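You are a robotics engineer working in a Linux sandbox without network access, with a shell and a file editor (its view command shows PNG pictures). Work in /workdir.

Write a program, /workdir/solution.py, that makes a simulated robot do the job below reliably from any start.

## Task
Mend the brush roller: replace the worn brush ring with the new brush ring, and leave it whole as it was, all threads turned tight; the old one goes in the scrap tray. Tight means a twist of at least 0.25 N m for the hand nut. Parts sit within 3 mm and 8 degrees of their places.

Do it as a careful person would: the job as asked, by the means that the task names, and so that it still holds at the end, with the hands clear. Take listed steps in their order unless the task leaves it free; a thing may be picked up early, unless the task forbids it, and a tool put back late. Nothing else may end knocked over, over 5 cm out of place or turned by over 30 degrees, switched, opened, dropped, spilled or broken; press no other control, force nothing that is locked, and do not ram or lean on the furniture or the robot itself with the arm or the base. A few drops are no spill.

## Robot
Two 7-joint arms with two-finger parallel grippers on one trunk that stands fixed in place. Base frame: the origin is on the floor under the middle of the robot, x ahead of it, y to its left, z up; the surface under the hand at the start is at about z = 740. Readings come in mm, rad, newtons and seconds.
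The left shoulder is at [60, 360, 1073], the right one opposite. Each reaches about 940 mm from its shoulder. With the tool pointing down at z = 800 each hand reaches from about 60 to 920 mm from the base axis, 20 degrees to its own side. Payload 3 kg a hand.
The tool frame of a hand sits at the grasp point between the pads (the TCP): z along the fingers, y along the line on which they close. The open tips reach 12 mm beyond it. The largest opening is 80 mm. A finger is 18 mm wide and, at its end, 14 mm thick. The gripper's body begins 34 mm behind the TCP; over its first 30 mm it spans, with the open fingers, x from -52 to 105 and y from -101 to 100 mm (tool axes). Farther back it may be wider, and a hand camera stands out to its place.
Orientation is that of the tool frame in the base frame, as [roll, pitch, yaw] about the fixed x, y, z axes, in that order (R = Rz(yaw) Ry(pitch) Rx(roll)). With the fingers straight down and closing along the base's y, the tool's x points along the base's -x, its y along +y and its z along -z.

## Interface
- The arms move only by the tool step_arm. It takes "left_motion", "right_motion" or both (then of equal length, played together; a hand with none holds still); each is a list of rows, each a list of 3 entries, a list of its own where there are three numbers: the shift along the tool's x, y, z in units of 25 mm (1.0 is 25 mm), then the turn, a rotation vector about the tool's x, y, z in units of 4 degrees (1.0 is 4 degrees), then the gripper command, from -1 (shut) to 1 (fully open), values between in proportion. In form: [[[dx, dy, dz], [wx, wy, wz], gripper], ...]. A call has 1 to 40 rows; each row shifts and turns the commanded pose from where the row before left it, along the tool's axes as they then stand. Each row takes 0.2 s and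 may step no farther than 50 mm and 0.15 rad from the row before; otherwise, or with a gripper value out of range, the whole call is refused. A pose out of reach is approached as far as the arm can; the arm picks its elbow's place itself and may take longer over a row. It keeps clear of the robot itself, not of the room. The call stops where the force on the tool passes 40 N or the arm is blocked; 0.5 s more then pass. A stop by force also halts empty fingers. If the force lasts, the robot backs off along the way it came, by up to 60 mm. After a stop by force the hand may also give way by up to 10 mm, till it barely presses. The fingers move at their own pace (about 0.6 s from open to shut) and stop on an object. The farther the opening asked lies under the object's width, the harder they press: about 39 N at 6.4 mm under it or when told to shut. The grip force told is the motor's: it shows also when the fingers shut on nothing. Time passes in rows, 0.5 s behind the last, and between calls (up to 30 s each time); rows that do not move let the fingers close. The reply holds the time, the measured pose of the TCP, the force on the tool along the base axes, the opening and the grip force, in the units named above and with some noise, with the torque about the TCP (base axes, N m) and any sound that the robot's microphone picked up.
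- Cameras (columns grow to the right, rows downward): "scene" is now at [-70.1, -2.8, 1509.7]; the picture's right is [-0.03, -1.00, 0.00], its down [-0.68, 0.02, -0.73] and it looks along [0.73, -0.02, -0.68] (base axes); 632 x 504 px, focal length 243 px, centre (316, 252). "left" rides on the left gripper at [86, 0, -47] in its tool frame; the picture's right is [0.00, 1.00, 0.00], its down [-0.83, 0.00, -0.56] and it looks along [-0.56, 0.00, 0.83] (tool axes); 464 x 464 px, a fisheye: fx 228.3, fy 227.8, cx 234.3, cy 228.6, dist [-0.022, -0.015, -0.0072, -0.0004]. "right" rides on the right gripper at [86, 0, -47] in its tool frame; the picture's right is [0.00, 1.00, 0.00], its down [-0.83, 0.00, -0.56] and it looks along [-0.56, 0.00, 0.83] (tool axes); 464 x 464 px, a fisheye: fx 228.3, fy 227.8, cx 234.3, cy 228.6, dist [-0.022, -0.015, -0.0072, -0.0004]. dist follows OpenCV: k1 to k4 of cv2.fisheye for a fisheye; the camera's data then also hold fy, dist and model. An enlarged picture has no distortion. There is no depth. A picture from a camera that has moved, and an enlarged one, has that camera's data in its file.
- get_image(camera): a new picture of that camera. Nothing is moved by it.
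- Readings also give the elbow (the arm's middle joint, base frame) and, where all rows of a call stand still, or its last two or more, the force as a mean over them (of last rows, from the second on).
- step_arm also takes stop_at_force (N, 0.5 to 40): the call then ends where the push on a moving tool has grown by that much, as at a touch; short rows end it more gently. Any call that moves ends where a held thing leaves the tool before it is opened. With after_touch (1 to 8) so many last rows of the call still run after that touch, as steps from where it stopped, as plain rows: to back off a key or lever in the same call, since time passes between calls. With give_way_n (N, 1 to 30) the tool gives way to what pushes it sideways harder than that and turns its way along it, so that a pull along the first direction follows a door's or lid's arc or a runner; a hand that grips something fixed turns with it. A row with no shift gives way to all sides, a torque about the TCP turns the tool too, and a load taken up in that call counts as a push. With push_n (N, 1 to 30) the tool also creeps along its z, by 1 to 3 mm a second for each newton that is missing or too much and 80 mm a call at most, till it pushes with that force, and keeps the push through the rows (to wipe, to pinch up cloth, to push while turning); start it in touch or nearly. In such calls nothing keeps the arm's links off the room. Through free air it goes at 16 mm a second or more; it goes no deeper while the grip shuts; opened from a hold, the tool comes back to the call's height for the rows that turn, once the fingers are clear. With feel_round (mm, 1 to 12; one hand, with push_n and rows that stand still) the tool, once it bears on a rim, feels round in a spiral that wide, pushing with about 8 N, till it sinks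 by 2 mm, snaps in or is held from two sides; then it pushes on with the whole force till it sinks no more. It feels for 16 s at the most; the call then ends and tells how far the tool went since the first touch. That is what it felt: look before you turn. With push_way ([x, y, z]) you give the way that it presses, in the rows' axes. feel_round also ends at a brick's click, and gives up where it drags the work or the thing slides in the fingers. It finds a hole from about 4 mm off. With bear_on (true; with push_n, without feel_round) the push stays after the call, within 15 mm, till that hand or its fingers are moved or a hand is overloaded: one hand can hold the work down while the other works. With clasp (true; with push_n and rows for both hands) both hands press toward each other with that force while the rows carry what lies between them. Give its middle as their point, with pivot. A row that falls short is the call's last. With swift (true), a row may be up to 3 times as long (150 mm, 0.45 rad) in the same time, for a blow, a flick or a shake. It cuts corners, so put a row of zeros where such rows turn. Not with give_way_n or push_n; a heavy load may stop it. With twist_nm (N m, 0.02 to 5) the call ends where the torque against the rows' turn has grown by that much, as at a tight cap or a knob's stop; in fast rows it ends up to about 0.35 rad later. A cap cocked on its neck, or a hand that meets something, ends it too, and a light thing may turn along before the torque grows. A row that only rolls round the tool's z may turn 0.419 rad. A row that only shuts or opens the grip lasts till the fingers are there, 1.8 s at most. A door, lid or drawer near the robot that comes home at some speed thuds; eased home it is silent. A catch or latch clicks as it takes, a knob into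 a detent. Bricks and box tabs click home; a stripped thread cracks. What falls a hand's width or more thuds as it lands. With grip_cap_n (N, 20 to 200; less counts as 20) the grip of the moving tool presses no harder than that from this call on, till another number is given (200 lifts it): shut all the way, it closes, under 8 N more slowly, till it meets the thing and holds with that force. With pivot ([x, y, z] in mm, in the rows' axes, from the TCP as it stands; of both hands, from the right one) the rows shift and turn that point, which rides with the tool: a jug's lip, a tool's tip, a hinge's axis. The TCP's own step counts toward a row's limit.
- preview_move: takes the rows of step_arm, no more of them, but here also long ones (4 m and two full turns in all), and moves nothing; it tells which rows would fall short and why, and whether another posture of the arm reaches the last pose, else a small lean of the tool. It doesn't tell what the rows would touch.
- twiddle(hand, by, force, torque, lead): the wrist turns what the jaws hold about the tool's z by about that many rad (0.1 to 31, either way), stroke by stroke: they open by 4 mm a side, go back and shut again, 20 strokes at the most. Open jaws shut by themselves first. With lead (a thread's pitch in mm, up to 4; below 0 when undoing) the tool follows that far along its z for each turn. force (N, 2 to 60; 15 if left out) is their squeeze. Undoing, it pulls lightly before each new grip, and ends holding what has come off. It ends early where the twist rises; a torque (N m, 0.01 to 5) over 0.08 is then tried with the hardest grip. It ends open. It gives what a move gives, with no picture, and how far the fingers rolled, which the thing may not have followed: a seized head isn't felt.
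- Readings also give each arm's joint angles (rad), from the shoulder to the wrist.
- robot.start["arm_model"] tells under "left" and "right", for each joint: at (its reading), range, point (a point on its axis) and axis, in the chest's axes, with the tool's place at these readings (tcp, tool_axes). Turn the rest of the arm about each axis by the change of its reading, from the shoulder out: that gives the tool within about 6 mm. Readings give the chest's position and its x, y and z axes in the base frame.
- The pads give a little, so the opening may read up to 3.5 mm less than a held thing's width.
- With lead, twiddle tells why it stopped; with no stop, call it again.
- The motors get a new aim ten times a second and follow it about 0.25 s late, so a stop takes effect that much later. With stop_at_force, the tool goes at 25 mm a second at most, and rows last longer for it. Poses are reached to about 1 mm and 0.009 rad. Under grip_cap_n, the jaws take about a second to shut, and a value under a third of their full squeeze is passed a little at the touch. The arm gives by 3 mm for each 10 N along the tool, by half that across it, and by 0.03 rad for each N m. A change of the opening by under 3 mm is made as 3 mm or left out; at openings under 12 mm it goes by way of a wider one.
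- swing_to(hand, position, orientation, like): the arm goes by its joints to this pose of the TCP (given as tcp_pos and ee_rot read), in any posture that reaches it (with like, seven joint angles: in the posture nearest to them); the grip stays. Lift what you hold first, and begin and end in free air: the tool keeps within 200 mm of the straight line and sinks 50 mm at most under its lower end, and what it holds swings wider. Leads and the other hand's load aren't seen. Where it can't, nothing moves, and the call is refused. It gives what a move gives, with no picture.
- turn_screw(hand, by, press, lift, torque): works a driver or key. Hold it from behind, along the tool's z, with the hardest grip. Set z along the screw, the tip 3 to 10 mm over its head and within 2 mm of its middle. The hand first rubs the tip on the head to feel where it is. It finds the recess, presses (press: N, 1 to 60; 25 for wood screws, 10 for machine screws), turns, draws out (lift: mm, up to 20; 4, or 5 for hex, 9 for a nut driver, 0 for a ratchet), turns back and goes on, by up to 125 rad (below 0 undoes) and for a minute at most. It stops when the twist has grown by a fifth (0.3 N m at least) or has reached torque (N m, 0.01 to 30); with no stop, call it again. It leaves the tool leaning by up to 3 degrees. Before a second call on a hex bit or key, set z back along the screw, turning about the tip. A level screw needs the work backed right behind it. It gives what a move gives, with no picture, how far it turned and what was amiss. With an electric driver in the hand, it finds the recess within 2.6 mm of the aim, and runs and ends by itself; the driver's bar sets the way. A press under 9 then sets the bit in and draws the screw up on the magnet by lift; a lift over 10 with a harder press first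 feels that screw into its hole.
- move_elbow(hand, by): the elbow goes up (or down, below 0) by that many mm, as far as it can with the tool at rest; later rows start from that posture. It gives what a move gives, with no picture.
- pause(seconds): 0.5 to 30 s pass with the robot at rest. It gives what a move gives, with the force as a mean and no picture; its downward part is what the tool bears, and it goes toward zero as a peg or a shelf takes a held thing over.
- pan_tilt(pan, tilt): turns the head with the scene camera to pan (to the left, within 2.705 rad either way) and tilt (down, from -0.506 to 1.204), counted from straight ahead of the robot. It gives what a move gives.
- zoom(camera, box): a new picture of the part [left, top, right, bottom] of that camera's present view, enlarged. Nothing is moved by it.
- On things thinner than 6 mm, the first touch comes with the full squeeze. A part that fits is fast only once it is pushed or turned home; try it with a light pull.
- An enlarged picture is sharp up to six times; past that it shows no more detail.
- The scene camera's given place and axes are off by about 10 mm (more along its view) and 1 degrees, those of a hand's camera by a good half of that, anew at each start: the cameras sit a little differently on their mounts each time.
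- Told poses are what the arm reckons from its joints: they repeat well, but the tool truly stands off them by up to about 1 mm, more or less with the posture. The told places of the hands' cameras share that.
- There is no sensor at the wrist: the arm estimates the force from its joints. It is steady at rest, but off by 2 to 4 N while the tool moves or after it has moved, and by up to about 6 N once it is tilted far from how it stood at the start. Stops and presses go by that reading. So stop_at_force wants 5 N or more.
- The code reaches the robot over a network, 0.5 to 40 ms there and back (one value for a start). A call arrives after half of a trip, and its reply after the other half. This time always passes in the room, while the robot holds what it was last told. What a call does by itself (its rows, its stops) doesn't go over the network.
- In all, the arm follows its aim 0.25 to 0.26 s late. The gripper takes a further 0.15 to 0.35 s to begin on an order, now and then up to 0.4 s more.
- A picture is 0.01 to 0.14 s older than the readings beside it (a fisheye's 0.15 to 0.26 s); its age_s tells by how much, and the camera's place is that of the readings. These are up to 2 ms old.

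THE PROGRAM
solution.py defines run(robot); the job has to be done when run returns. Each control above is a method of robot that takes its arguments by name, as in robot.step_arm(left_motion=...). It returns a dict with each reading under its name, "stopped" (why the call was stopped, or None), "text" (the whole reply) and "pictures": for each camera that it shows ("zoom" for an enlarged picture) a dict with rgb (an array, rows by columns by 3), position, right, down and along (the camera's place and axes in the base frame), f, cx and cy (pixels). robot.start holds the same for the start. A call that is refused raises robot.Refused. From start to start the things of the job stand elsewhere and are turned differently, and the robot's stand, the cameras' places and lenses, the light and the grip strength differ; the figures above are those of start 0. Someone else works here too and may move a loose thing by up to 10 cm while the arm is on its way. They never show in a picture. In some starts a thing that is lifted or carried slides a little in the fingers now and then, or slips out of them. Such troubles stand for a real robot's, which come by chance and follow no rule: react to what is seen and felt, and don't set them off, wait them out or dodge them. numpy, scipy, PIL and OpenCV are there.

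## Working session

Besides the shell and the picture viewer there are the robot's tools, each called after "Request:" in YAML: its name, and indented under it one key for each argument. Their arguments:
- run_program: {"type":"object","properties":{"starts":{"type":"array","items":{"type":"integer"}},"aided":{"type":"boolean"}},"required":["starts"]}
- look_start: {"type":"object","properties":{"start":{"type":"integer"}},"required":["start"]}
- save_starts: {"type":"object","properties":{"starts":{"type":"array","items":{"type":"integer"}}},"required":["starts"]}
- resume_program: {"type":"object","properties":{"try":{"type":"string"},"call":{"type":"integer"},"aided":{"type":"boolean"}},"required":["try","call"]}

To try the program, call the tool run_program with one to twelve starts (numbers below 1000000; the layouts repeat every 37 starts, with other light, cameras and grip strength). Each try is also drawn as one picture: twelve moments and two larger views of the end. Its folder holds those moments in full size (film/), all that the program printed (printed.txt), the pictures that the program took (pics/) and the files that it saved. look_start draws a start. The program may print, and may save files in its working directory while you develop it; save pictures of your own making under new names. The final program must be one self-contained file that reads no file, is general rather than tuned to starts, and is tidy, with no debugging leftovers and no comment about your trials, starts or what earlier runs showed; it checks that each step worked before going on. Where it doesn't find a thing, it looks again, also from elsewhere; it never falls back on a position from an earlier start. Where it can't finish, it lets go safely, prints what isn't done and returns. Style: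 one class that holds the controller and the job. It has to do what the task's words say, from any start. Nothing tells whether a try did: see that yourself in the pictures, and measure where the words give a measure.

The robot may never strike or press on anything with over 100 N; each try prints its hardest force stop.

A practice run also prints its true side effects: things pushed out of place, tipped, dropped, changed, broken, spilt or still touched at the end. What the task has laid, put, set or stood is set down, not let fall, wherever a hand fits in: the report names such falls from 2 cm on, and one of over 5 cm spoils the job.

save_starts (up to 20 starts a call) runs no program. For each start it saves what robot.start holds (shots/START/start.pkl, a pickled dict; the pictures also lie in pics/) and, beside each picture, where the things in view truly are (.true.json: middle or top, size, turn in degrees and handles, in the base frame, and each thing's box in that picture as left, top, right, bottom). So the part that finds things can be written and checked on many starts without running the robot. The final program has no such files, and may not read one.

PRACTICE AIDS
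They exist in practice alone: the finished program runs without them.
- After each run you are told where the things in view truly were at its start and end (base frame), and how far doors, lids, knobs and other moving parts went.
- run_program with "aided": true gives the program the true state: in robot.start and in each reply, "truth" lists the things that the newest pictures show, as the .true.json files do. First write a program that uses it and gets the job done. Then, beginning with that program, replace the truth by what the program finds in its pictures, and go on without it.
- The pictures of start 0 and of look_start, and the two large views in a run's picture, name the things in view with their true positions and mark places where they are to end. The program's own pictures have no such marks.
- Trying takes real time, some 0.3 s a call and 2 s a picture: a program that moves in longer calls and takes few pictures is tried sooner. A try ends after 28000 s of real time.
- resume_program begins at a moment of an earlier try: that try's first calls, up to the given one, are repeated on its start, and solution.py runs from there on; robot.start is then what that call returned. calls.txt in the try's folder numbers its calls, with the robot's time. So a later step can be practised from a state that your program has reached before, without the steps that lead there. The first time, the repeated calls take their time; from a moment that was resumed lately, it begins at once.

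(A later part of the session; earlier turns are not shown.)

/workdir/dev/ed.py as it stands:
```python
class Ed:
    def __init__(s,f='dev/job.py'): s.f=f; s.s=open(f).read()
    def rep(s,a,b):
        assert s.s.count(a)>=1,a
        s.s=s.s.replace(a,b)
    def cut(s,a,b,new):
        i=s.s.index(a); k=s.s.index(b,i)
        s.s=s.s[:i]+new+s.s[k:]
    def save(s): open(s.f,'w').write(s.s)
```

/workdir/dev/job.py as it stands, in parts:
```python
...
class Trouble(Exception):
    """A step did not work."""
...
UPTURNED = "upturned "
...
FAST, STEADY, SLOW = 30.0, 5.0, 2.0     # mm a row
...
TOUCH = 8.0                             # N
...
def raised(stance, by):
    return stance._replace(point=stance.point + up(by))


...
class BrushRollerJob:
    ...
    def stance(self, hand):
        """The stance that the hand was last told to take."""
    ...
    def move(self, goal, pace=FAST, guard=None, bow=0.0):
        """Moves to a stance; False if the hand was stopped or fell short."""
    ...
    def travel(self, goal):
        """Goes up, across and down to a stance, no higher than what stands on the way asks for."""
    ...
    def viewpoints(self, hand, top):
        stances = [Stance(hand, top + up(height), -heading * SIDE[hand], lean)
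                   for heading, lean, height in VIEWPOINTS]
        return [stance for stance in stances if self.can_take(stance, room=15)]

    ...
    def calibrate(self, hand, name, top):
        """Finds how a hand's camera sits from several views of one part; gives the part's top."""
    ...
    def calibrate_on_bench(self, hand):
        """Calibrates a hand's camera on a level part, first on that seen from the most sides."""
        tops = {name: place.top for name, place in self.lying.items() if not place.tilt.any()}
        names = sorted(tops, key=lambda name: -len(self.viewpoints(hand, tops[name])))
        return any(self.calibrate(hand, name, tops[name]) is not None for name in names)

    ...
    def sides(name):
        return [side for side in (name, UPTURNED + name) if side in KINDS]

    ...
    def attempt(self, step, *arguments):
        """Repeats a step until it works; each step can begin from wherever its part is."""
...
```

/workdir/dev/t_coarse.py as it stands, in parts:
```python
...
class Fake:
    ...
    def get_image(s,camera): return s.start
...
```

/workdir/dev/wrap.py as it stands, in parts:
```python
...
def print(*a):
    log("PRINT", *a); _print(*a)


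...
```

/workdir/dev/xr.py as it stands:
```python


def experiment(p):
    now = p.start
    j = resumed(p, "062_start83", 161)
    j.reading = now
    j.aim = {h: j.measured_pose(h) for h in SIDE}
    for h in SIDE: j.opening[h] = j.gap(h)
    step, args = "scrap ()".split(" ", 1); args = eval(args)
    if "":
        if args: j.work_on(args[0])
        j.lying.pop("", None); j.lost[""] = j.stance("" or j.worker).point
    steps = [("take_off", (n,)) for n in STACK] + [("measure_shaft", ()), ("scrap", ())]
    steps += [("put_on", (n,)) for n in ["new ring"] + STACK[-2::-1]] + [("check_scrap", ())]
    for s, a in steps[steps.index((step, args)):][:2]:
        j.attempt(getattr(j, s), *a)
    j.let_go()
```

```bash
cd /workdir && sed -n 330,345p runs/066_start101/calls.txt | cut -c1-400; echo; grep -n "" runs/066_start101/log.txt | sed -n '/spacer/,+0p' | head -30; cat dev/wrap.py
```

```text
330 795.9 s step_arm
331 795.9 s zoom
332 798.3 s step_arm
333 804.4 s step_arm
334 809.7 s step_arm
335 812.0 s step_arm
336 812.0 s zoom
337 813.6 s step_arm
338 814.6 s step_arm
339 815.5 s step_arm
340 818.8 s step_arm
341 820.4 s step_arm
342 823.3 s step_arm
343 826.4 s step_arm
344 826.4 s zoom
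345 828.0 s step_arm

71:STATE 107 take_off ('spacer',)
72:[107 t=382] take_off spacer
73:[107 t=382] find_on_shaft spacer
74:[109 t=388] sight left spacer [697.6  40.2 860.8] 6 xyzw
76:      truth: [('spacer', [697.0, 40.0, 812.0], 0), ('spacer', [697.0, 40.0, 856.0], 0)]
77:[110 t=388] grasp spacer left -90.0 50
82:[123 t=417] inspect spacer left -90.0 50.0
83:[125 t=419] sight left spacer [437.6 -40.  750.8]
164:STATE 243 put_on ('spacer',)
165:[243 t=642] put_on spacer
166:[243 t=642] inspect spacer left -90.0 50
167:[245 t=648] sight left spacer [437.8 -38.5 750.8]
169:[246 t=648] grasp spacer left -90.0 50
171:[251 t=657] slide_on spacer
172:[251 t=657] line_up spacer
176:      line_up TROUBLE the spacer slipped out of the fingers
177:      slide_on TROUBLE the spacer slipped out of the fingers
178:      put_on TROUBLE the spacer slipped out of the fingers
179:PRINT trying again: the spacer slipped out of the fingers
180:[256 t=666] find_on_shaft spacer
181:[257 t=668] sight left spacer [697.7  40.4 860.8] 6 xyzw
183:[258 t=668] sight left spacer [697.7  40.4 869.8] 6 xyzwt
185:[259 t=668] sight left spacer [697.7  40.4 878.8] 6 xyzwt
187:[260 t=668] sight left spacer [697.7  40.4 887.8] 6 xyzwt
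189:[261 t=668] sight left spacer [697.7  40.4 896.8] 6 xyzwt
191:[262 t=668] sight left spacer [697.7  40.4 905.8] 6 xyzwt
193:[263 t=668] sight left spacer [697.7  40.4 914.8] 6 xyzwt
195:[264 t=668] sight left spacer [697.7  40.4 923.8] 6 xyzwt
197:[265 t=668] sight left spacer [697.7  40.4 932.8] 6 xyzwt
199:[266 t=668] sight left spacer [697.7  40.4 941.8] 6 xyzwt


# ---------------------------------------------------------------- dev logging (not in the final file)
import time, traceback, pickle
np.set_printoptions(precision=1, suppress=True)
_LOG = []
_print = print


def log(*a):
    _LOG.append(" ".join(str(x) for x in a))


def print(*a):
    log("PRINT", *a); _print(*a)


TN = {"top ring": "brush ring", "new ring": "brush ring", "worn ring": "worn brush ring", "shaft": "brush roller"}


class Proxy:
    def __init__(s, robot):
        s._r = robot; s.start = robot.start; s.Refused = robot.Refused; s.n = 0; s.truth = robot.start.get("truth"); s.clock = 0; s.pic = None

    def __getattr__(s, k):
        f = getattr(s._r, k)

        def call(**kw):
            r = f(**kw); s.n += 1
            s.clock = r.get("clock", s.clock)
            if r.get("truth"): s.truth = r["truth"]
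            if "left the tool" in (r.get("stopped") or ""): log("   SLIP at", r["left_tcp_pos"], r["right_tcp_pos"], r["left_finger_gap"], r["right_finger_gap"])
            if "feel_round" in kw: log("   FEEL", [l for l in r["text"].split("\n") if "felt" in l or "feel" in l or "touch" in l], r["left_tcp_pos"], r["right_tcp_pos"])
            if k == "swing_to": log("   SWING", kw["hand"], kw["like"], "->", r[kw["hand"] + "_joint angles"], r[kw["hand"] + "_tcp_pos"], kw["position"])
            if r.get("stopped"): log(f"   [{s.n} t={s.clock:.0f}] {k} stopped: {r['stopped']}")
            for line in r.get("text", "").split("\n"):
                if "sound" in line.lower() or "heard" in line.lower(): log(f"   [{s.n}] {line}")
            return r
        return call


def true_near(robot, name, top):
    best = None
    for t in robot.truth or []:
        if t["name"].startswith(TN.get(name.removeprefix(UPTURNED), name.removeprefix(UPTURNED))) and "centre" in t:
            c = np.array(t["centre"], float) + [0, 0, KINDS[name].height / 2]
            if best is None or np.linalg.norm(c - top) < np.linalg.norm(best[0] - top): best = (c, t.get("yaw"), t.get("tilt"))
    return best


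_VIEW = [None]
_close_up = BrushRollerJob.close_up


def close_up(self, *a):
    _VIEW[0] = _close_up(self, *a)
    return _VIEW[0]


BrushRollerJob.close_up = close_up


def share(self, name, r):
    k = KINDS[name]
    if not k.colour: return ""
    s = self.colour_share(_VIEW[0], r.top, 60, 1.0, k.colour, k.band)
    return f"share {s[60, 60]:.2f}"


def logged(name):
    f = getattr(BrushRollerJob, name)

    def g(self, *a, **k):
        t0 = time.process_time()
        log(f"[{self.robot.n} t={self.robot.clock:.0f}] {name}", *[x for x in a if not isinstance(x, (View, Place, list))])
        try:
            r = f(self, *a, **k)
        except Trouble as e:
            log(f"      {name} TROUBLE {e}"); raise
        if name in ("calibrate",) and r is not None: log("      ->", r, "mount", self.mount_error[a[0]] * [1, 1, 1, 57.3, 57.3, 57.3], "true", true_near(self.robot, a[1], r))
        if name == "fit_mount": log("      ->", r)
        if name == "look_round": log("      ->", len(r), "views")
        if name == "sight":
            tr = true_near(self.robot, a[1], a[2] if r is None else r.top)
            if r is None: log("      -> None; true", tr)
            else: log(f"      -> {r.top} yaw {r.yaw:.1f} tilt {r.tilt} score {r.score:.2f}", "" if tr is None else f"ERR {r.top - tr[0]} yawerr {wrap(r.yaw - (tr[1] or 0) - 90, KINDS[a[1]].period):.1f} truetilt {tr[2]}", f"cpu {time.process_time() - t0:.1f}", share(self, a[1], r))
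        if name in ("meeting", "fit_solid", "examine", "candidates"): log("      ->", r, f"cpu {time.process_time() - t0:.1f}")
        if name == "look_for_tray": log("      ->", self.tray, [(t["top"], t["yaw"]) for t in self.robot.truth or [] if t["name"] == "scrap tray" and "top" in t])
        if name in ("search", "find_on_shaft", "examine"): log("      truth:", [(t["name"], t.get("centre"), t.get("tilt")) for t in self.robot.truth or [] if t["name"] == TN.get(a[0], a[0])])
        if name == "grasp": log("      gap", [self.gap(h) for h in SIDE])
        return r
    g.__name__ = name
    setattr(BrushRollerJob, name, g)


for _n in "calibrate sight grasp set_down take_off scrap put_on inspect measure_shaft survey search find_on_shaft unscrew screw_on slide_on line_up turn_over meeting stand_up fit_solid examine candidates park pick_up look_for_tray check_neighbours fit_mount look_round get_bearings drag_clear calibrate_on_bench".split():
    if hasattr(BrushRollerJob, _n): logged(_n)


_move = BrushRollerJob.move


def move(self, goal, *a, **k):
    ok = _move(self, goal, *a, **k)
    if not ok and not self.reading["stopped"]:
        s = self.stance(goal.hand)
        log("   SHORT", goal, a, k, "at", s.point, round(s.heading, 1), round(s.lean, 1), "joints", self.reading[goal.hand + "_joint angles"], self.reading["text"].split("\n")[:2])
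    return ok


BrushRollerJob.move = move
RESUME = None
_attempt = BrushRollerJob.attempt


def attempt(self, step, *a, **k):
    state = {x: y for x, y in self.__dict__.items() if x != "robot"}
    state["lying"] = {n: tuple(p) for n, p in self.lying.items()}
    for x in ("shaft", "tray"): state[x] = tuple(state[x] or ())
    state["held"] = {}
    state["reading"] = {x: y for x, y in self.reading.items() if x != "pictures"}
    if step.__name__ != "get_bearings":
        log(f"STATE {self.robot.n} {step.__name__} {a}")
        if not _SAVED: pickle.dump(self.robot.start, open("start.pkl", "wb")); _SAVED.append(1)
        pickle.dump(state, open(f"state_{self.robot.n}.pkl", "wb"))
    return _attempt(self, step, *a, **k)


_SAVED = []
BrushRollerJob.attempt = attempt
_seen = {}
_init = Trouble.__init__


def _count(self, text):
    _init(self, text)
    _seen[text] = _seen.get(text, 0) + 1
    if _seen[text] > (1 if "nut is not seen in its place" in text else 9 if "slipped" in text else 3): raise KeyboardInterrupt(text)


Trouble.__init__ = _count


def resumed(p, run, n):
    p.start = pickle.load(open(f"/workdir/runs/{run}/start.pkl", "rb")); p.n = n
    j = BrushRollerJob(p)
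    j.__dict__.update(pickle.load(open(f"/workdir/runs/{run}/state_{n}.pkl", "rb")))
    j.rest_posture = j.rest_posture or {h: [-0.1, -0.6, -0.3, 2.4, -0.15, 1.3, -0.3] for h in SIDE}
    j.lying = {k: Place(*v) for k, v in j.lying.items()}; j.shaft = Place(*j.shaft); j.tray = Place(*j.tray)
    return j


def run(robot):
    p = Proxy(robot)
    try:
        if "experiment" in globals(): experiment(p)
        else: BrushRollerJob(p).run()
    except BaseException:
        print(traceback.format_exc()[-500:])
    print("END", p.n, "calls, clock", p.clock, "cpu", round(time.process_time()))
    open("log.txt", "w").write("\n".join(_LOG) + "\n")
```

```bash
cd /workdir && grep -n -B12 -A8 "\[340 " runs/066_start101/log.txt | cut -c1-260; grep -n "stopped" runs/066_start101/log.txt | cut -c1-200 | head -50
```

```text
256-[318 t=774] grasp spacer right 120.0 0
257-      gap [79.6, 49.0]
258-[323 t=782] park right
259-[323 t=782] set_down [437.6 -40.  750.8] right 180.0 0.0
260-   [327 t=792] step_arm stopped: stopped in row 8 (right hand): the force on the tool changed by as much as was asked; the commanded pose now lies on the row's line, as far along as the tool got
261-[329 t=795] inspect spacer right 180.0 0.0
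262-[330 t=796] sight right spacer [437.6 -40.  750.8]
263-      -> [436.2 -40.2 750.8] yaw 0.0 tilt [0. 0.] score 0.85 ERR [-0.8 -0.2 -1.2] yawerr 0.0 truetilt 0 cpu 0.1 share 1.00
264-[331 t=796] inspect spacer left -90.0 50
265-[335 t=812] sight left spacer [436.2 -40.2 750.8]
266-      -> [437.  -39.7 750.8] yaw 0.0 tilt [0. 0.] score 0.93 ERR [-0.   0.3 -1.2] yawerr 0.0 truetilt 0 cpu 0.1 share 1.00
267-[336 t=812] grasp spacer left -90.0 50
268:   [340 t=819] step_arm stopped: stopped in row 14 (left hand): the force on the tool passed its limit at 40 N (the readings are from after the stop); the commanded pose is now the measured one
269-      gap [49.0, 71.1]
270-[341 t=820] slide_on spacer
271-[341 t=820] line_up spacer
272-[343 t=826] sight left spacer [697.7  40.4 999.5] 10 xyzwt
273-      -> [ 698.6   40.1 1000.9] yaw 0.0 tilt [0.3 0.3] score 0.83 ERR [ 0.6  0.1 -0.1] yawerr 0.0 truetilt 1 cpu 0.1 share 1.00
274-   [348 t=838] step_arm stopped: stopped in row 6 (left hand): the force on the tool changed by as much as was asked; the commanded pose now lies on the row's line, as far along as the tool got
275-[349 t=840] find_on_shaft spacer
276-[351 t=843] sight left spacer [697.7  40.4 860.8] 6 xyzw
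22:   [37 t=258] twiddle stopped: it has come off its thread and is still held
25:   [44 t=273] step_arm stopped: stopped in row 8 (left hand): the force on the tool changed by as much as was asked; the commanded pose now lies on the row's line, as far along as the tool got
39:   [63 t=307] step_arm stopped: stopped in row 8 (left hand): the force on the tool changed by as much as was asked; the commanded pose now lies on the row's line, as far along as the tool got
53:   [82 t=340] step_arm stopped: stopped in row 9 (left hand): the force on the tool changed by as much as was asked; the commanded pose now lies on the row's line, as far along as the tool got
67:   [102 t=377] step_arm stopped: stopped in row 8 (left hand): the force on the tool changed by as much as was asked; the commanded pose now lies on the row's line, as far along as the tool got
81:   [121 t=414] step_arm stopped: stopped in row 8 (left hand): the force on the tool changed by as much as was asked; the commanded pose now lies on the row's line, as far along as the tool got
95:   [135 t=435] step_arm stopped: stopped in row 5 (left hand): the held thing left the tool; the commanded pose is now the measured one
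112:   [154 t=472] step_arm stopped: stopped in row 9 (left hand): the force on the tool changed by as much as was asked; the commanded pose now lies on the row's line, as far along as the tool got
159:   [239 t=637] step_arm stopped: stopped in row 6 (left hand): the force on the tool changed by as much as was asked; the commanded pose now lies on the row's line, as far along as the tool got
174:   [253 t=662] step_arm stopped: stopped in row 10 (left hand): the held thing left the tool; the commanded pose is now the measured one
224:   [289 t=714] step_arm stopped: stopped in row 9 (right hand): the force on the tool changed by as much as was asked; the commanded pose now lies on the row's line, as far along as the tool got
236:   [305 t=747] step_arm stopped: stopped in row 5 (left hand): the held thing left the tool; the commanded pose is now the measured one
260:   [327 t=792] step_arm stopped: stopped in row 8 (right hand): the force on the tool changed by as much as was asked; the commanded pose now lies on the row's line, as far along as the tool got
268:   [340 t=819] step_arm stopped: stopped in row 14 (left hand): the force on the tool passed its limit at 40 N (the readings are from after the stop); the commanded pose is now the measured one
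274:   [348 t=838] step_arm stopped: stopped in row 6 (left hand): the force on the tool changed by as much as was asked; the commanded pose now lies on the row's line, as far along as the tool got
289:   [361 t=859] step_arm stopped: stopped in row 9 (left hand): the held thing left the tool; the commanded pose is now the measured one
316:   [387 t=903] step_arm stopped: stopped in row 7 (left hand): the force on the tool changed by as much as was asked; the commanded pose now lies on the row's line, as far along as the tool got
332:   [407 t=938] step_arm stopped: stopped in row 7 (left hand): the force on the tool changed by as much as was asked; the commanded pose now lies on the row's line, as far along as the tool got
348:   [426 t=970] step_arm stopped: stopped in row 7 (left hand): the force on the tool changed by as much as was asked; the commanded pose now lies on the row's line, as far along as the tool got
364:   [443 t=1000] step_arm stopped: stopped in row 15 (left hand): the force on the tool changed by as much as was asked; the commanded pose now lies on the row's line, as far along as the tool got
365:   [446 t=1163] twiddle stopped: the twist at the wrist rose to the torque asked for
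```

```bash
cd /workdir && cat dev/mk.sh dev/res.sh; cat > solution.py <<'EOF'
import numpy as np
def run(robot):
    r = robot.start
    print(r["left_tcp_pos"], r["left_ee_rot"], r["left_joint angles"], r["left_elbow"], r["left_finger_gap"])
    c, s = np.cos(np.radians(50)), np.sin(np.radians(50))
    def down(d):
        return [[-s * d / 25, 0, c * d / 25], [0, 0, 0], 71 / 40 - 1]
    r = robot.step_arm(left_motion=[down(5)] * 10)
    print(r["left_tcp_pos"], r["left_ft_force"], r["stopped"])
    for i in range(14):
        r = robot.step_arm(left_motion=[down(1), down(0), down(0)])
        print(r["left_tcp_pos"], r["left_ft_force"], r["left_moment"], r["stopped"])
        if r["stopped"]: break
    robot.get_image(camera="scene")
    robot.zoom(camera="scene", box=[230, 250, 400, 420])
EOF
```

```text
#!/bin/sh
cd /workdir && cat dev/job.py dev/wrap.py $1 > solution.py && python3 -c "import solution"
#!/bin/sh
# dev/res.sh RUN STATE [lost-name]  : resume at the step saved in STATE, optional lost part, run the rest
cd /workdir
STEP=$(grep "^STATE $2 " runs/$1/log.txt | cut -d' ' -f3-)
cat > dev/xr.py <<EOT


def experiment(p):
    now = p.start
    j = resumed(p, "$1", $2)
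    j.reading = now
    j.aim = {h: j.measured_pose(h) for h in SIDE}
    for h in SIDE: j.opening[h] = j.gap(h)
    step, args = "$STEP".split(" ", 1); args = eval(args)
    if "$3":
        if args: j.work_on(args[0])
        j.lying.pop("$3", None); j.lost["$3"] = j.stance("${4:-}" or j.worker).point
    steps = [("take_off", (n,)) for n in STACK] + [("measure_shaft", ()), ("scrap", ())]
    steps += [("put_on", (n,)) for n in ["new ring"] + STACK[-2::-1]] + [("check_scrap", ())]
    for s, a in steps[steps.index((step, args)):][:${N:-99}]:
        j.attempt(getattr(j, s), *a)
    j.let_go()
EOT
sh dev/mk.sh dev/xr.py
```

Request:
resume_program:
  try: "runs/066_start101"
  call: 339
  aided: true

```text
start 101: the program ran to its end; ended at 834 s after 17 calls; force stops 0; side effects: none; picture: runs/067_start101/film.png
truly, at the start (base frame, mm): brush ring middle [697.0, 40.0, 790.0], turned -90.0 degrees; brush ring middle [666.0, 235.0, 756.0], turned -35.0 degrees; brush ring middle [697.0, 40.0, 878.0], turned -90.0 degrees; end disc middle [697.0, 40.0, 902.0], turned -90.0 degrees; sprocket middle [697.0, 40.0, 920.0], turned -90.0 degrees; hand nut middle [697.0, 40.0, 941.0], turned -90.0 degrees; worn brush ring middle [697.0, 40.0, 834.0], turned -90.0 degrees; scrap tray top [793.0, -227.0, 744.0], turned -84.0 degrees
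truly, at the end (base frame, mm): brush ring middle [697.0, 40.0, 790.0], turned -90.0 degrees; brush ring middle [697.0, 40.0, 834.0], turned -90.0 degrees; spacer middle [437.0, -40.0, 746.0], turned -148.0 degrees; brush ring middle [477.0, 219.0, 756.0], turned -90.0 degrees; end disc middle [538.0, -81.0, 748.0], turned -90.0 degrees; sprocket middle [518.0, 120.0, 750.0], turned -84.0 degrees; hand nut middle [498.0, 39.0, 751.0], turned -90.0 degrees; worn brush ring middle [798.0, -228.0, 760.0], turned -90.0 degrees; scrap tray top [793.0, -227.0, 744.0], turned -84.0 degrees; scrap tray middle [793.0, -227.0, 757.0], turned -84.0 degrees
truly, parts that move: way bar (green end pushed in: it drives in; red: o slides from -5 (shut) to 5 (open) mm: 5 at the start, 5 to 5 on the way, 5 at the end
[437.2, -36.4, 814.4] [3.138, -0.869, -1.569] [0.428, 0.461, 0.291, 2.274, 1.855, 0.552, 0.487] [241.9, 251.0, 1321.1] 70.7
[437.4, -36.4, 764.1] [-0.8, 1.2, 2.8] None
[437.2, -36.4, 763.4] [-1.1, 0.7, 1.6] [-0.03, -0.33, 0.26] None
[437.2, -36.4, 762.1] [-1.0, 1.0, 1.8] [-0.08, -0.36, 0.23] None
[437.3, -36.3, 761.5] [-1.2, 0.5, 1.9] [-0.07, -0.37, 0.23] None
[437.2, -36.4, 760.4] [-1.5, 1.0, 1.8] [-0.08, -0.39, 0.27] None
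[437.3, -36.4, 759.3] [-1.2, 0.8, 1.9] [-0.09, -0.3, 0.27] None
[437.3, -36.3, 758.3] [-1.4, 0.3, 1.2] [-0.09, -0.31, 0.26] None
[437.4, -36.4, 757.4] [-0.9, 0.8, 1.3] [-0.11, -0.27, 0.24] None
[437.3, -35.3, 756.3] [-1.2, 0.8, 1.1] [-0.12, -0.29, 0.31] None
[437.2, -35.3, 755.4] [-0.9, 0.1, 1.4] [-0.02, -0.2, 0.29] None
[437.2, -35.4, 754.4] [-1.5, -0.1, 1.6] [-0.05, -0.29, 0.33] None
[437.3, -35.4, 754.4] [-2.0, 0.1, 3.7] [-0.06, -0.34, 0.34] None
[437.3, -35.4, 754.3] [-2.7, 0.6, 6.7] [-0.06, -0.3, 0.32] None
[437.3, -35.4, 754.3] [-3.4, 1.0, 9.6] [-0.06, -0.27, 0.34] None
[437.3, -35.4, 754.3] [-4.1, 1.3, 12.3] [-0.06, -0.26, 0.35] None
```

```bash
cd /workdir && cp dev/job.py dev/job_v10.py && python3 - <<'EOF'
import sys
sys.path.insert(0,'dev')
from ed import Ed
e=Ed()
e.rep('''            self.travel(raised(goal, 60))
            self.move(goal, STEADY, TOUCH)
        if self.stance(hand).point[2] < goal.point[2] + 5:''','''            self.travel(raised(goal, 60))
            if self.move(raised(goal, 4), STEADY, TOUCH):
                self.move(goal, SLOW, TOUCH)
        if self.stance(hand).point[2] < goal.point[2] + 5:''')
e.rep('''        names = sorted(tops, key=lambda name: -len(self.viewpoints(hand, tops[name])))
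        return any(self.calibrate(hand, name, tops[name]) is not None for name in names)
''','''        missed = []
        for name in sorted(tops, key=lambda name: -len(self.viewpoints(hand, tops[name]))):
            if self.calibrate(hand, name, tops[name]) is not None:
                break
            missed.append(name)
            self.forget(name, tops[name])
        if missed:
            raise Trouble(f"the {hand} hand does not see the {' and the '.join(missed)} clearly")
''')
e.rep('''    def lose(self, name, near, how):
        """Breaks off the step; the part is looked for before the next attempt."""
        self.lying.pop(name, None)
        self.lost[name.removeprefix(UPTURNED)] = near
        raise Trouble(f"the {name} {how}")
''','''    def forget(self, name, near):
        """Notes that a part has to be looked for before the next attempt at a step."""
        self.lying.pop(name, None)
        self.lost[name.removeprefix(UPTURNED)] = near

    def lose(self, name, near, how):
        self.forget(name, near)
        raise Trouble(f"the {name} {how}")
''')
e.rep('''                self.lost[name.removeprefix(UPTURNED)] = self.lying.pop(name).top
''','''                self.forget(name, place.top)
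''')
e.rep('''        if hand not in self.calibrated and not self.calibrate_on_bench(hand):
            self.lose(name, top, f"is not seen clearly by the {hand} hand")
''','''        if hand not in self.calibrated:
            self.calibrate_on_bench(hand)
''')
e.save()
EOF
grep -n "tilt=\|Place(" dev/job.py | head -40
```

```text
456:    def grip_stance(self, hand, name, top, heading, lean, tilt=0.0):
466:    def fits(self, hand, name, top, heading, lean, tilt=0.0, room=12):
604:        best = Place(middle)
614:                best = Place(top, yaw, score=value)
645:        return Place(start[:3], wrap(start[3], kind.period), start[4:], -fit.fun)
691:        return Place(top, 0.0, -pose[4] * spin(pose[3])[:2, 1], cover(pose).mean() - np.mean(around > 0))
773:        return Place(top, score=value) if value > 0.1 else None
783:        return Place(top, score=value) if value > 0.2 else None
800:                best = Place(np.r_[top[:2], self.bench + TRAY_FLOOR], yaw, score=value)
844:            self.robot.pan_tilt(pan=pan, tilt=tilt)
876:        self.shaft = Place(np.r_[top[:2], self.bench + STUD_TOP])
878:        self.lying["new ring"] = Place(self.lying["new ring"].top + shift)
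982:                   default=(name, Place(None)))
994:            self.lying[side] = Place(np.r_[place.top[:2], level], place.yaw)
1008:            place = Place(solid.top - kind.height * axis, tilt=solid.tilt * (1 - 180 / angle))
1055:    def grasp(self, name, place, hand, heading, lean, tilt=0.0):
1142:            self.lying[name] = Place(top)
1316:        for grip in self.downward_grips("worn ring", Place(self.tray.top + up(RING_HEIGHT))):
```

```bash
cd /workdir && python3 - <<'EOF'
import sys
sys.path.insert(0,'dev')
from ed import Ed
e=Ed()
e.rep('''        missed = []
        for name in sorted(tops, key=lambda name: -len(self.viewpoints(hand, tops[name]))):
            if self.calibrate(hand, name, tops[name]) is not None:
                break
''','''        sides = {name: len(self.viewpoints(hand, top)) for name, top in tops.items()}
        missed = []
        for name in sorted(sides, key=sides.get, reverse=True):
            if sides[name] < 3 or self.calibrate(hand, name, tops[name]) is not None:
                break
''')
e.save()
EOF
sh dev/mk.sh && awk 'length>106' dev/job.py | head; python3 -m pyflakes dev/job.py 2>&1 | head
```

```text
python3.13: No module named pyflakes
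```

Request:
run_program:
  starts: [107,108,109,110,111,112,113,114,115,116,117,118]
  aided: true

```text
start 107: the program ran to its end; ended at 1060 s after 381 calls; force stops 0; side effects: none; picture: runs/068_start107/film.png
truly, at the start (base frame, mm): brush ring middle [597.0, -10.0, 790.0], turned -90.0 degrees; brush ring middle [592.0, 164.0, 756.0], turned 10.0 degrees; brush ring middle [597.0, -10.0, 878.0], turned -90.0 degrees; end disc middle [597.0, -10.0, 902.0], turned -90.0 degrees; sprocket middle [597.0, -10.0, 920.0], turned -90.0 degrees; hand nut middle [597.0, -10.0, 941.0], turned -90.0 degrees; worn brush ring middle [597.0, -10.0, 834.0], turned -90.0 degrees; scrap tray top [770.0, -274.0, 744.0], turned -120.0 degrees; leaflet middle [826.0, 122.0, 873.0], turned -90.0 degrees; soft finger middle [616.0, 458.0, 797.0], turned -90.0 degrees
truly, at the end (base frame, mm): brush ring middle [597.0, -10.0, 790.0], turned -90.0 degrees; spacer middle [597.0, -10.0, 812.0], turned -90.0 degrees; brush ring middle [597.0, -9.0, 834.0], turned 30.0 degrees; brush ring middle [596.0, -10.0, 878.0], turned -90.0 degrees; end disc middle [598.0, -11.0, 902.0], turned -90.0 degrees; sprocket middle [597.0, -10.0, 920.0], turned -90.0 degrees; hand nut middle [597.0, -10.0, 941.0], turned 43.0 degrees; worn brush ring middle [770.0, -274.0, 760.0], turned -90.0 degrees; scrap tray top [770.0, -274.0, 744.0], turned -120.0 degrees; air elbow middle [521.0, 530.0, 764.0], turned -90.0 degrees; air elbow middle [521.0, 482.0, 764.0], turned -90.0 degrees; electric cross screwdriver middle [716.0, 560.0, 899.0], turned -90.0 degrees; soft finger middle [616.0, 516.0, 797.0], turned -90.0 degrees; soft finger middle [616.0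, 574.0, 797.0], turned -90.0 degrees; soft finger middle [616.0, 458.0, 797.0], turned -90.0 degrees; screw and elbow holder middle [527.0, 550.0, 748.0], turned -90.0 degrees
trying again: the hand nut slipped out of the fingers
done: the roller has its new ring and the worn one is in the scrap tray
END 381 calls, clock 1059.8 cpu 31

start 108: the program ran to its end; ended at 320 s after 53 calls; force stops 0; side effects: none; picture: runs/068_start108/film.png
truly, at the start (base frame, mm): brush ring middle [797.0, 90.0, 790.0], turned -90.0 degrees; brush ring middle [848.0, 214.0, 756.0], turned -1.0 degrees; brush ring middle [797.0, 90.0, 878.0], turned -90.0 degrees; end disc middle [797.0, 90.0, 902.0], turned -90.0 degrees; sprocket middle [797.0, 90.0, 920.0], turned -90.0 degrees; hand nut middle [797.0, 90.0, 941.0], turned -90.0 degrees; worn brush ring middle [797.0, 90.0, 834.0], turned -90.0 degrees; scrap tray top [808.0, -114.0, 744.0], turned -117.0 degrees
truly, at the end (base frame, mm): brush ring middle [797.0, 90.0, 790.0], turned -90.0 degrees; spacer middle [797.0, 90.0, 812.0], turned -90.0 degrees; brush ring middle [848.0, 214.0, 756.0], turned -1.0 degrees; brush ring middle [797.0, 90.0, 878.0], turned -90.0 degrees; end disc middle [797.0, 90.0, 902.0], turned -90.0 degrees; sprocket middle [797.0, 90.0, 920.0], turned -90.0 degrees; hand nut middle [852.0, -19.0, 751.0], turned -107.0 degrees; worn brush ring middle [797.0, 90.0, 834.0], turned -90.0 degrees; scrap tray top [807.0, -119.0, 744.0], turned -116.0 degrees
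trying again: the hand nut slipped out of the fingers
trying again: the upturned hand nut is out of reach
trying again: the upturned hand nut is out of reach
trying again: the upturned hand nut is out of reach
ution.py", line 1097, in drag_clear
    raise Trouble(f"the {name} is out of reach")
          ~~~~~~~^^^^^^^^^^^^^^^^^^^^^^^^^^^^^^^
  File "solution.py", line 1620, in _count
    if _seen[text] > (1 if "nut is not seen in its place" in text else 9 if "slipped" in text else 3): raise KeyboardInterrupt(text)
                                                                                                       ^^^^^^^^^^^^^^^^^^^^^^^^^^^^^
KeyboardInterrupt: the upturned hand nut is out of reach

END 53 calls, clock 320.3 cpu 27

start 109: the program ran to its end; ended at 1216 s after 448 calls; force stops 0; side effects: none; picture: runs/068_start109/film.png
truly, at the start (base frame, mm): brush ring middle [747.0, 40.0, 790.0], turned -90.0 degrees; brush ring middle [722.0, 272.0, 756.0], turned -164.0 degrees; brush ring middle [747.0, 40.0, 878.0], turned -90.0 degrees; end disc middle [747.0, 40.0, 902.0], turned -90.0 degrees; sprocket middle [747.0, 40.0, 920.0], turned -90.0 degrees; hand nut middle [747.0, 40.0, 941.0], turned -90.0 degrees; worn brush ring middle [747.0, 40.0, 834.0], turned -90.0 degrees; scrap tray top [723.0, -185.0, 744.0], turned -125.0 degrees
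truly, at the end (base frame, mm): brush ring middle [747.0, 40.0, 790.0], turned -90.0 degrees; brush ring middle [748.0, 40.0, 834.0], turned 150.0 degrees; brush ring middle [747.0, 41.0, 878.0], turned -90.0 degrees; end disc middle [747.0, 41.0, 902.0], turned -90.0 degrees; sprocket middle [747.0, 41.0, 920.0], turned -90.0 degrees; hand nut middle [747.0, 40.0, 941.0], turned -149.0 degrees; worn brush ring middle [724.0, -184.0, 760.0], turned -89.0 degrees; scrap tray top [723.0, -185.0, 744.0], turned -125.0 degrees
trying again: the worn ring was missed by the jaws
trying again: the worn ring slipped out of the fingers
trying again: the spacer slipped out of the fingers
trying again: the top ring slipped out of the fingers
trying again: the sprocket slipped out of the fingers
done: the roller has its new ring and the worn one is in the scrap tray
END 448 calls, clock 1216.4 cpu 37

start 110: the program ran to its end; ended at 1039 s after 438 calls; force stops 0; side effects: none; picture: runs/068_start110/film.png
truly, at the start (base frame, mm): brush ring middle [597.0, -10.0, 790.0], turned -90.0 degrees; brush ring middle [648.0, 233.0, 756.0], turned 156.0 degrees; brush ring middle [597.0, -10.0, 878.0], turned -90.0 degrees; end disc middle [597.0, -10.0, 902.0], turned -90.0 degrees; sprocket middle [597.0, -10.0, 920.0], turned -90.0 degrees; hand nut middle [597.0, -10.0, 941.0], turned -90.0 degrees; worn brush ring middle [597.0, -10.0, 834.0], turned -90.0 degrees; scrap tray top [693.0, -286.0, 744.0], turned -119.0 degrees; electric cross screwdriver middle [716.0, 560.0, 899.0], turned -90.0 degrees; soft finger middle [616.0, 458.0, 797.0], turned -90.0 degrees
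truly, at the end (base frame, mm): brush ring middle [597.0, -10.0, 790.0], turned -90.0 degrees; spacer middle [597.0, -10.0, 812.0], turned -90.0 degrees; brush ring middle [597.0, -10.0, 834.0], turned 151.0 degrees; brush ring middle [597.0, -10.0, 878.0], turned -88.0 degrees; end disc middle [397.0, 139.0, 748.0], turned -90.0 degrees; sprocket middle [397.0, -81.0, 750.0], turned -90.0 degrees; hand nut middle [397.0, 0.0, 751.0], turned 75.0 degrees; worn brush ring middle [693.0, -285.0, 760.0], turned -90.0 degrees; scrap tray top [693.0, -286.0, 744.0], turned -119.0 degrees; air elbow middle [521.0, 530.0, 764.0], turned -90.0 degrees; air elbow middle [521.0, 482.0, 764.0], turned -90.0 degrees; electric cross screwdriver middle [716.0, 560.0, 899.0], turned -90.0 degrees; soft finger middle [616.0, 516.0, 797.0], turned -90.0 degrees; soft finger middle [616.0, 574.0, 797.0], turned -90.0 degrees; cover screw middle [527.0, 580.0, 758.0], turned -90.0 degrees; soft finger middle [616.0, 458.0, 797.0], turned -90.0 degrees
trying again: the end disc does not go down the shaft
trying again: the right hand could not get to [ 596.   -9. 1001.]
trying again: the right hand could not get to [ 596.   -9. 1001.]
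trying again: the right hand could not get to [ 596.   -9. 1001.]
ould not get to {goal.point.round()}")
          ~~~~~~~^^^^^^^^^^^^^^^^^^^^^^^^^^^^^^^^^^^^^^^^^^^^^^^^^^^^^^^^^^^^^^^
  File "solution.py", line 1620, in _count
    if _seen[text] > (1 if "nut is not seen in its place" in text else 9 if "slipped" in text else 3): raise KeyboardInterrupt(text)
                                                                                                       ^^^^^^^^^^^^^^^^^^^^^^^^^^^^^
KeyboardInterrupt: the right hand could not get to [ 596.   -9. 1001.]

END 438 calls, clock 1038.7 cpu 31

start 111: the program ran to its end; ended at 1047 s after 366 calls; force stops 0; side effects: none; picture: runs/068_start111/film.png
truly, at the start (base frame, mm): brush ring middle [647.0, 40.0, 790.0], turned -90.0 degrees; brush ring middle [732.0, 191.0, 756.0], turned 142.0 degrees; brush ring middle [647.0, 40.0, 878.0], turned -90.0 degrees; end disc middle [647.0, 40.0, 902.0], turned -90.0 degrees; sprocket middle [647.0, 40.0, 920.0], turned -90.0 degrees; hand nut middle [647.0, 40.0, 941.0], turned -90.0 degrees; worn brush ring middle [647.0, 40.0, 834.0], turned -90.0 degrees; scrap tray top [665.0, -179.0, 744.0], turned -111.0 degrees
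truly, at the end (base frame, mm): brush ring middle [647.0, 40.0, 790.0], turned -90.0 degrees; spacer middle [647.0, 40.0, 812.0], turned -90.0 degrees; brush ring middle [647.0, 41.0, 834.0], turned 150.0 degrees; brush ring middle [647.0, 40.0, 878.0], turned -90.0 degrees; end disc middle [647.0, 39.0, 902.0], turned -90.0 degrees; sprocket middle [647.0, 40.0, 920.0], turned -90.0 degrees; hand nut middle [647.0, 40.0, 941.0], turned -137.0 degrees; worn brush ring middle [665.0, -181.0, 760.0], turned -89.0 degrees; scrap tray top [665.0, -179.0, 744.0], turned -111.0 degrees; air elbow middle [571.0, 532.0, 764.0], turned -90.0 degrees; air elbow middle [571.0, 580.0, 764.0], turned -90.0 degrees; soft finger middle [666.0, 508.0, 797.0], turned -90.0 degrees; soft finger middle [666.0, 566.0, 797.0], turned -90.0 degrees; screw and elbow holder middle [577.0, 600.0, 748.0], turned -90.0 degrees; soft finger middle [666.0, 624.0, 797.0], turned -90.0 degrees; electric cross screwdriver middle [766.0, 610.0, 899.0], turned -90.0 degrees
trying again: the new ring slipped out of the fingers
done: the roller has its new ring and the worn one is in the scrap tray
END 366 calls, clock 1046.6 cpu 31

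start 112: the program ran to its end; ended at 1042 s after 366 calls; force stops 0; side effects: none; picture: runs/068_start112/film.png
truly, at the start (base frame, mm): brush ring middle [647.0, 140.0, 790.0], turned -90.0 degrees; brush ring middle [702.0, 301.0, 756.0], turned -113.0 degrees; brush ring middle [647.0, 140.0, 878.0], turned -90.0 degrees; end disc middle [647.0, 140.0, 902.0], turned -90.0 degrees; sprocket middle [647.0, 140.0, 920.0], turned -90.0 degrees; hand nut middle [647.0, 140.0, 941.0], turned -90.0 degrees; worn brush ring middle [647.0, 140.0, 834.0], turned -90.0 degrees; scrap tray top [774.0, -138.0, 744.0], turned -92.0 degrees
truly, at the end (base frame, mm): brush ring middle [647.0, 140.0, 790.0], turned -90.0 degrees; brush ring middle [647.0, 140.0, 834.0], turned -90.0 degrees; spacer middle [647.0, 141.0, 856.0], turned -90.0 degrees; brush ring middle [647.0, 140.0, 878.0], turned -90.0 degrees; end disc middle [647.0, 141.0, 902.0], turned -89.0 degrees; sprocket middle [647.0, 140.0, 920.0], turned -90.0 degrees; hand nut middle [647.0, 140.0, 941.0], turned -135.0 degrees; worn brush ring middle [777.0, -140.0, 760.0], turned -90.0 degrees; scrap tray top [774.0, -138.0, 744.0], turned -92.0 degrees; air elbow middle [571.0, 632.0, 764.0], turned -90.0 degrees; soft finger middle [666.0, 608.0, 797.0], turned -90.0 degrees; air elbow middle [571.0, 680.0, 764.0], turned -90.0 degrees
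trying again: the end disc slipped out of the fingers
trying again: the end disc slipped out of the fingers
done: the roller has its new ring and the worn one is in the scrap tray
END 366 calls, clock 1042.4 cpu 29

start 113: the program ran to its end; ended at 1090 s after 383 calls; force stops 0; side effects: none; picture: runs/068_start113/film.png
truly, at the start (base frame, mm): brush ring middle [647.0, -60.0, 790.0], turned -90.0 degrees; brush ring middle [721.0, 229.0, 756.0], turned -131.0 degrees; brush ring middle [647.0, -60.0, 878.0], turned -90.0 degrees; end disc middle [647.0, -60.0, 902.0], turned -90.0 degrees; sprocket middle [647.0, -60.0, 920.0], turned -90.0 degrees; hand nut middle [647.0, -60.0, 941.0], turned -90.0 degrees; worn brush ring middle [647.0, -60.0, 834.0], turned -90.0 degrees; scrap tray top [653.0, -269.0, 744.0], turned -56.0 degrees; soft finger middle [666.0, 408.0, 797.0], turned -90.0 degrees; electric cross screwdriver middle [766.0, 510.0, 899.0], turned -90.0 degrees
truly, at the end (base frame, mm): brush ring middle [647.0, -60.0, 790.0], turned -90.0 degrees; spacer middle [647.0, -60.0, 812.0], turned -90.0 degrees; brush ring middle [647.0, -59.0, 834.0], turned -149.0 degrees; brush ring middle [647.0, -59.0, 878.0], turned -29.0 degrees; end disc middle [647.0, -59.0, 902.0], turned -90.0 degrees; sprocket middle [647.0, -60.0, 920.0], turned -90.0 degrees; hand nut middle [647.0, -60.0, 941.0], turned 33.0 degrees; worn brush ring middle [655.0, -270.0, 760.0], turned -90.0 degrees; scrap tray top [653.0, -269.0, 744.0], turned -56.0 degrees; air elbow middle [571.0, 480.0, 764.0], turned -90.0 degrees; air elbow middle [571.0, 432.0, 764.0], turned -90.0 degrees; soft finger middle [666.0, 524.0, 797.0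], turned -90.0 degrees; screw and elbow holder middle [577.0, 500.0, 748.0], turned -90.0 degrees; soft finger middle [666.0, 466.0, 797.0], turned -90.0 degrees; electric cross screwdriver middle [766.0, 510.0, 899.0], turned -90.0 degrees; soft finger middle [666.0, 582.0, 797.0], turned -90.0 degrees
trying again: the top ring slipped out of the fingers
done: the roller has its new ring and the worn one is in the scrap tray
END 383 calls, clock 1089.9 cpu 32

start 114: the program ran to its end; ended at 953 s after 323 calls; force stops 0; side effects: none; picture: runs/068_start114/film.png
truly, at the start (base frame, mm): brush ring middle [647.0, -260.0, 790.0], turned -90.0 degrees; brush ring middle [517.0, -126.0, 756.0], turned -76.0 degrees; brush ring middle [647.0, -260.0, 878.0], turned -90.0 degrees; end disc middle [647.0, -260.0, 902.0], turned -90.0 degrees; sprocket middle [647.0, -260.0, 920.0], turned -90.0 degrees; hand nut middle [647.0, -260.0, 941.0], turned -90.0 degrees; worn brush ring middle [647.0, -260.0, 834.0], turned -90.0 degrees; scrap tray top [718.0, -567.0, 744.0], turned -87.0 degrees; electric cross screwdriver middle [766.0, 310.0, 899.0], turned -90.0 degrees; soft finger middle [666.0, 208.0, 797.0], turned -90.0 degrees
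truly, at the end (base frame, mm): brush ring middle [647.0, -260.0, 790.0], turned -90.0 degrees; spacer middle [647.0, -260.0, 812.0], turned -90.0 degrees; brush ring middle [647.0, -260.0, 834.0], turned -89.0 degrees; spacer middle [648.0, -259.0, 856.0], turned -89.0 degrees; brush ring middle [647.0, -260.0, 878.0], turned -89.0 degrees; end disc middle [646.0, -260.0, 902.0], turned -90.0 degrees; sprocket middle [647.0, -259.0, 920.0], turned -90.0 degrees; hand nut middle [647.0, -260.0, 941.0], turned 39.0 degrees; worn brush ring middle [720.0, -570.0, 760.0], turned -150.0 degrees; scrap tray top [718.0, -567.0, 744.0], turned -87.0 degrees
truly, parts that move: way bar (green end pushed in: it drives in; red: o slides from -5 (shut) to 5 (open) mm: 5 at the start, 5 to 5 on the way, 5 at the end
done: the roller has its new ring and the worn one is in the scrap tray
END 323 calls, clock 953.1 cpu 25

start 115: the program ran to its end; ended at 1056 s after 375 calls; force stops 0; side effects: none; picture: runs/068_start115/film.png
truly, at the start (base frame, mm): brush ring middle [697.0, -10.0, 790.0], turned -90.0 degrees; brush ring middle [689.0, 253.0, 756.0], turned -100.0 degrees; brush ring middle [697.0, -10.0, 878.0], turned -90.0 degrees; end disc middle [697.0, -10.0, 902.0], turned -90.0 degrees; sprocket middle [697.0, -10.0, 920.0], turned -90.0 degrees; hand nut middle [697.0, -10.0, 941.0], turned -90.0 degrees; worn brush ring middle [697.0, -10.0, 834.0], turned -90.0 degrees; scrap tray top [669.0, -285.0, 744.0], turned -86.0 degrees
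truly, at the end (base frame, mm): brush ring middle [697.0, -10.0, 790.0], turned -90.0 degrees; spacer middle [697.0, -10.0, 812.0], turned -90.0 degrees; brush ring middle [697.0, -10.0, 834.0], turned -91.0 degrees; brush ring middle [697.0, -9.0, 878.0], turned -91.0 degrees; end disc middle [697.0, -10.0, 902.0], turned -90.0 degrees; sprocket middle [697.0, -10.0, 920.0], turned -91.0 degrees; hand nut middle [697.0, -10.0, 941.0], turned 38.0 degrees; worn brush ring middle [670.0, -286.0, 760.0], turned -90.0 degrees; scrap tray top [669.0, -285.0, 744.0], turned -86.0 degrees; air elbow middle [621.0, 530.0, 764.0], turned -90.0 degrees; air elbow middle [621.0, 482.0, 764.0], turned -90.0 degrees
trying again: the sprocket is not where it lay
done: the roller has its new ring and the worn one is in the scrap tray
END 375 calls, clock 1056.4 cpu 31

start 116: the program ran to its end; ended at 1081 s after 388 calls; force stops 0; side effects: none; picture: runs/068_start116/film.png
truly, at the start (base frame, mm): brush ring middle [597.0, -10.0, 790.0], turned -90.0 degrees; brush ring middle [649.0, 204.0, 756.0], turned -148.0 degrees; brush ring middle [597.0, -10.0, 878.0], turned -90.0 degrees; end disc middle [597.0, -10.0, 902.0], turned -90.0 degrees; sprocket middle [597.0, -10.0, 920.0], turned -90.0 degrees; hand nut middle [597.0, -10.0, 941.0], turned -90.0 degrees; worn brush ring middle [597.0, -10.0, 834.0], turned -90.0 degrees; scrap tray top [639.0, -270.0, 744.0], turned -91.0 degrees; scrap tray middle [639.0, -270.0, 757.0], turned -91.0 degrees; soft finger middle [616.0, 458.0, 797.0], turned -90.0 degrees
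truly, at the end (base frame, mm): brush ring middle [597.0, -10.0, 790.0], turned -90.0 degrees; spacer middle [597.0, -10.0, 812.0], turned -90.0 degrees; brush ring middle [597.0, -9.0, 834.0], turned -150.0 degrees; brush ring middle [597.0, -9.0, 878.0], turned -89.0 degrees; end disc middle [597.0, -11.0, 902.0], turned -89.0 degrees; sprocket middle [597.0, -10.0, 920.0], turned -90.0 degrees; hand nut middle [597.0, -10.0, 941.0], turned 34.0 degrees; worn brush ring middle [642.0, -269.0, 760.0], turned -90.0 degrees; scrap tray top [639.0, -270.0, 744.0], turned -91.0 degrees; air elbow middle [521.0, 530.0, 764.0], turned -90.0 degrees; air elbow middle [521.0, 482.0, 764.0], turned -90.0 degrees; electric cross screwdriver middle [716.0, 560.0, 899.0], turned -90.0 degrees; soft finger middle [616.0, 516.0, 797.0], turned -90.0 degrees; soft finger middle [616.0, 574.0, 797.0], turned -90.0 degrees; soft finger middle [616.0, 458.0, 797.0], turned -90.0 degrees; screw and elbow holder middle [527.0, 550.0, 748.0], turned -90.0 degrees
trying again: the worn ring was missed by the jaws
done: the roller has its new ring and the worn one is in the scrap tray
END 388 calls, clock 1081.4 cpu 33

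start 117: the program ran to its end; ended at 1262 s after 468 calls; force stops 0; side effects: none; picture: runs/068_start117/film.png
truly, at the start (base frame, mm): brush ring middle [647.0, 40.0, 790.0], turned -90.0 degrees; brush ring middle [633.0, 228.0, 756.0], turned -159.0 degrees; brush ring middle [647.0, 40.0, 878.0], turned -90.0 degrees; end disc middle [647.0, 40.0, 902.0], turned -90.0 degrees; sprocket middle [647.0, 40.0, 920.0], turned -90.0 degrees; hand nut middle [647.0, 40.0, 941.0], turned -90.0 degrees; worn brush ring middle [647.0, 40.0, 834.0], turned -90.0 degrees; scrap tray top [759.0, -225.0, 744.0], turned -117.0 degrees; scrap tray middle [759.0, -225.0, 757.0], turned -117.0 degrees
truly, at the end (base frame, mm): brush ring middle [647.0, 40.0, 790.0], turned -90.0 degrees; spacer middle [647.0, 40.0, 812.0], turned -90.0 degrees; brush ring middle [647.0, 40.0, 834.0], turned 150.0 degrees; brush ring middle [647.0, 40.0, 878.0], turned -89.0 degrees; end disc middle [647.0, 40.0, 902.0], turned -90.0 degrees; sprocket middle [647.0, 40.0, 920.0], turned -90.0 degrees; hand nut middle [647.0, 40.0, 941.0], turned -137.0 degrees; worn brush ring middle [763.0, -227.0, 760.0], turned -90.0 degrees; scrap tray top [759.0, -225.0, 744.0], turned -117.0 degrees; air elbow middle [571.0, 532.0, 764.0], turned -90.0 degrees; air elbow middle [571.0, 580.0, 764.0], turned -90.0 degrees; soft finger middle [666.0, 508.0, 797.0], turned -90.0 degrees; soft finger middle [666.0, 566.0, 797.0], turned -90.0 degrees; screw and elbow holder middle [577.0, 600.0, 748.0], turned -90.0 degrees; soft finger middle [666.0, 624.0, 797.0], turned -90.0 degrees; electric cross screwdriver middle [766.0, 610.0, 899.0], turned -90.0 degrees
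trying again: the hand nut slipped out of the fingers
trying again: the end disc slipped out of the fingers
trying again: the worn ring slipped out of the fingers
trying again: the worn ring was missed by the jaws
trying again: the end disc slipped out of the fingers
trying again: the hand nut slipped out of the fingers
done: the roller has its new ring and the worn one is in the scrap tray
END 468 calls, clock 1262.0 cpu 38

start 118: the program ran to its end; ended at 1044 s after 367 calls; force stops 0; side effects: none; picture: runs/068_start118/film.png
truly, at the start (base frame, mm): brush ring middle [697.0, -10.0, 790.0], turned -90.0 degrees; brush ring middle [633.0, 123.0, 756.0], turned 94.0 degrees; brush ring middle [697.0, -10.0, 878.0], turned -90.0 degrees; end disc middle [697.0, -10.0, 902.0], turned -90.0 degrees; sprocket middle [697.0, -10.0, 920.0], turned -90.0 degrees; hand nut middle [697.0, -10.0, 941.0], turned -90.0 degrees; worn brush ring middle [697.0, -10.0, 834.0], turned -90.0 degrees; scrap tray top [749.0, -292.0, 744.0], turned -111.0 degrees; scrap tray middle [749.0, -292.0, 757.0], turned -111.0 degrees
truly, at the end (base frame, mm): brush ring middle [697.0, -10.0, 790.0], turned -90.0 degrees; spacer middle [697.0, -10.0, 812.0], turned -90.0 degrees; brush ring middle [697.0, -10.0, 834.0], turned 90.0 degrees; brush ring middle [697.0, -10.0, 878.0], turned -89.0 degrees; end disc middle [698.0, -10.0, 902.0], turned -90.0 degrees; sprocket middle [698.0, -10.0, 920.0], turned -90.0 degrees; hand nut middle [697.0, -10.0, 941.0], turned -141.0 degrees; worn brush ring middle [751.0, -290.0, 760.0], turned -96.0 degrees; scrap tray top [749.0, -292.0, 744.0], turned -111.0 degrees; air elbow middle [621.0, 530.0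, 764.0], turned -90.0 degrees; air elbow middle [621.0, 482.0, 764.0], turned -90.0 degrees
trying again: the top ring slipped out of the fingers
done: the roller has its new ring and the worn one is in the scrap tray
END 367 calls, clock 1044.2 cpu 30
```

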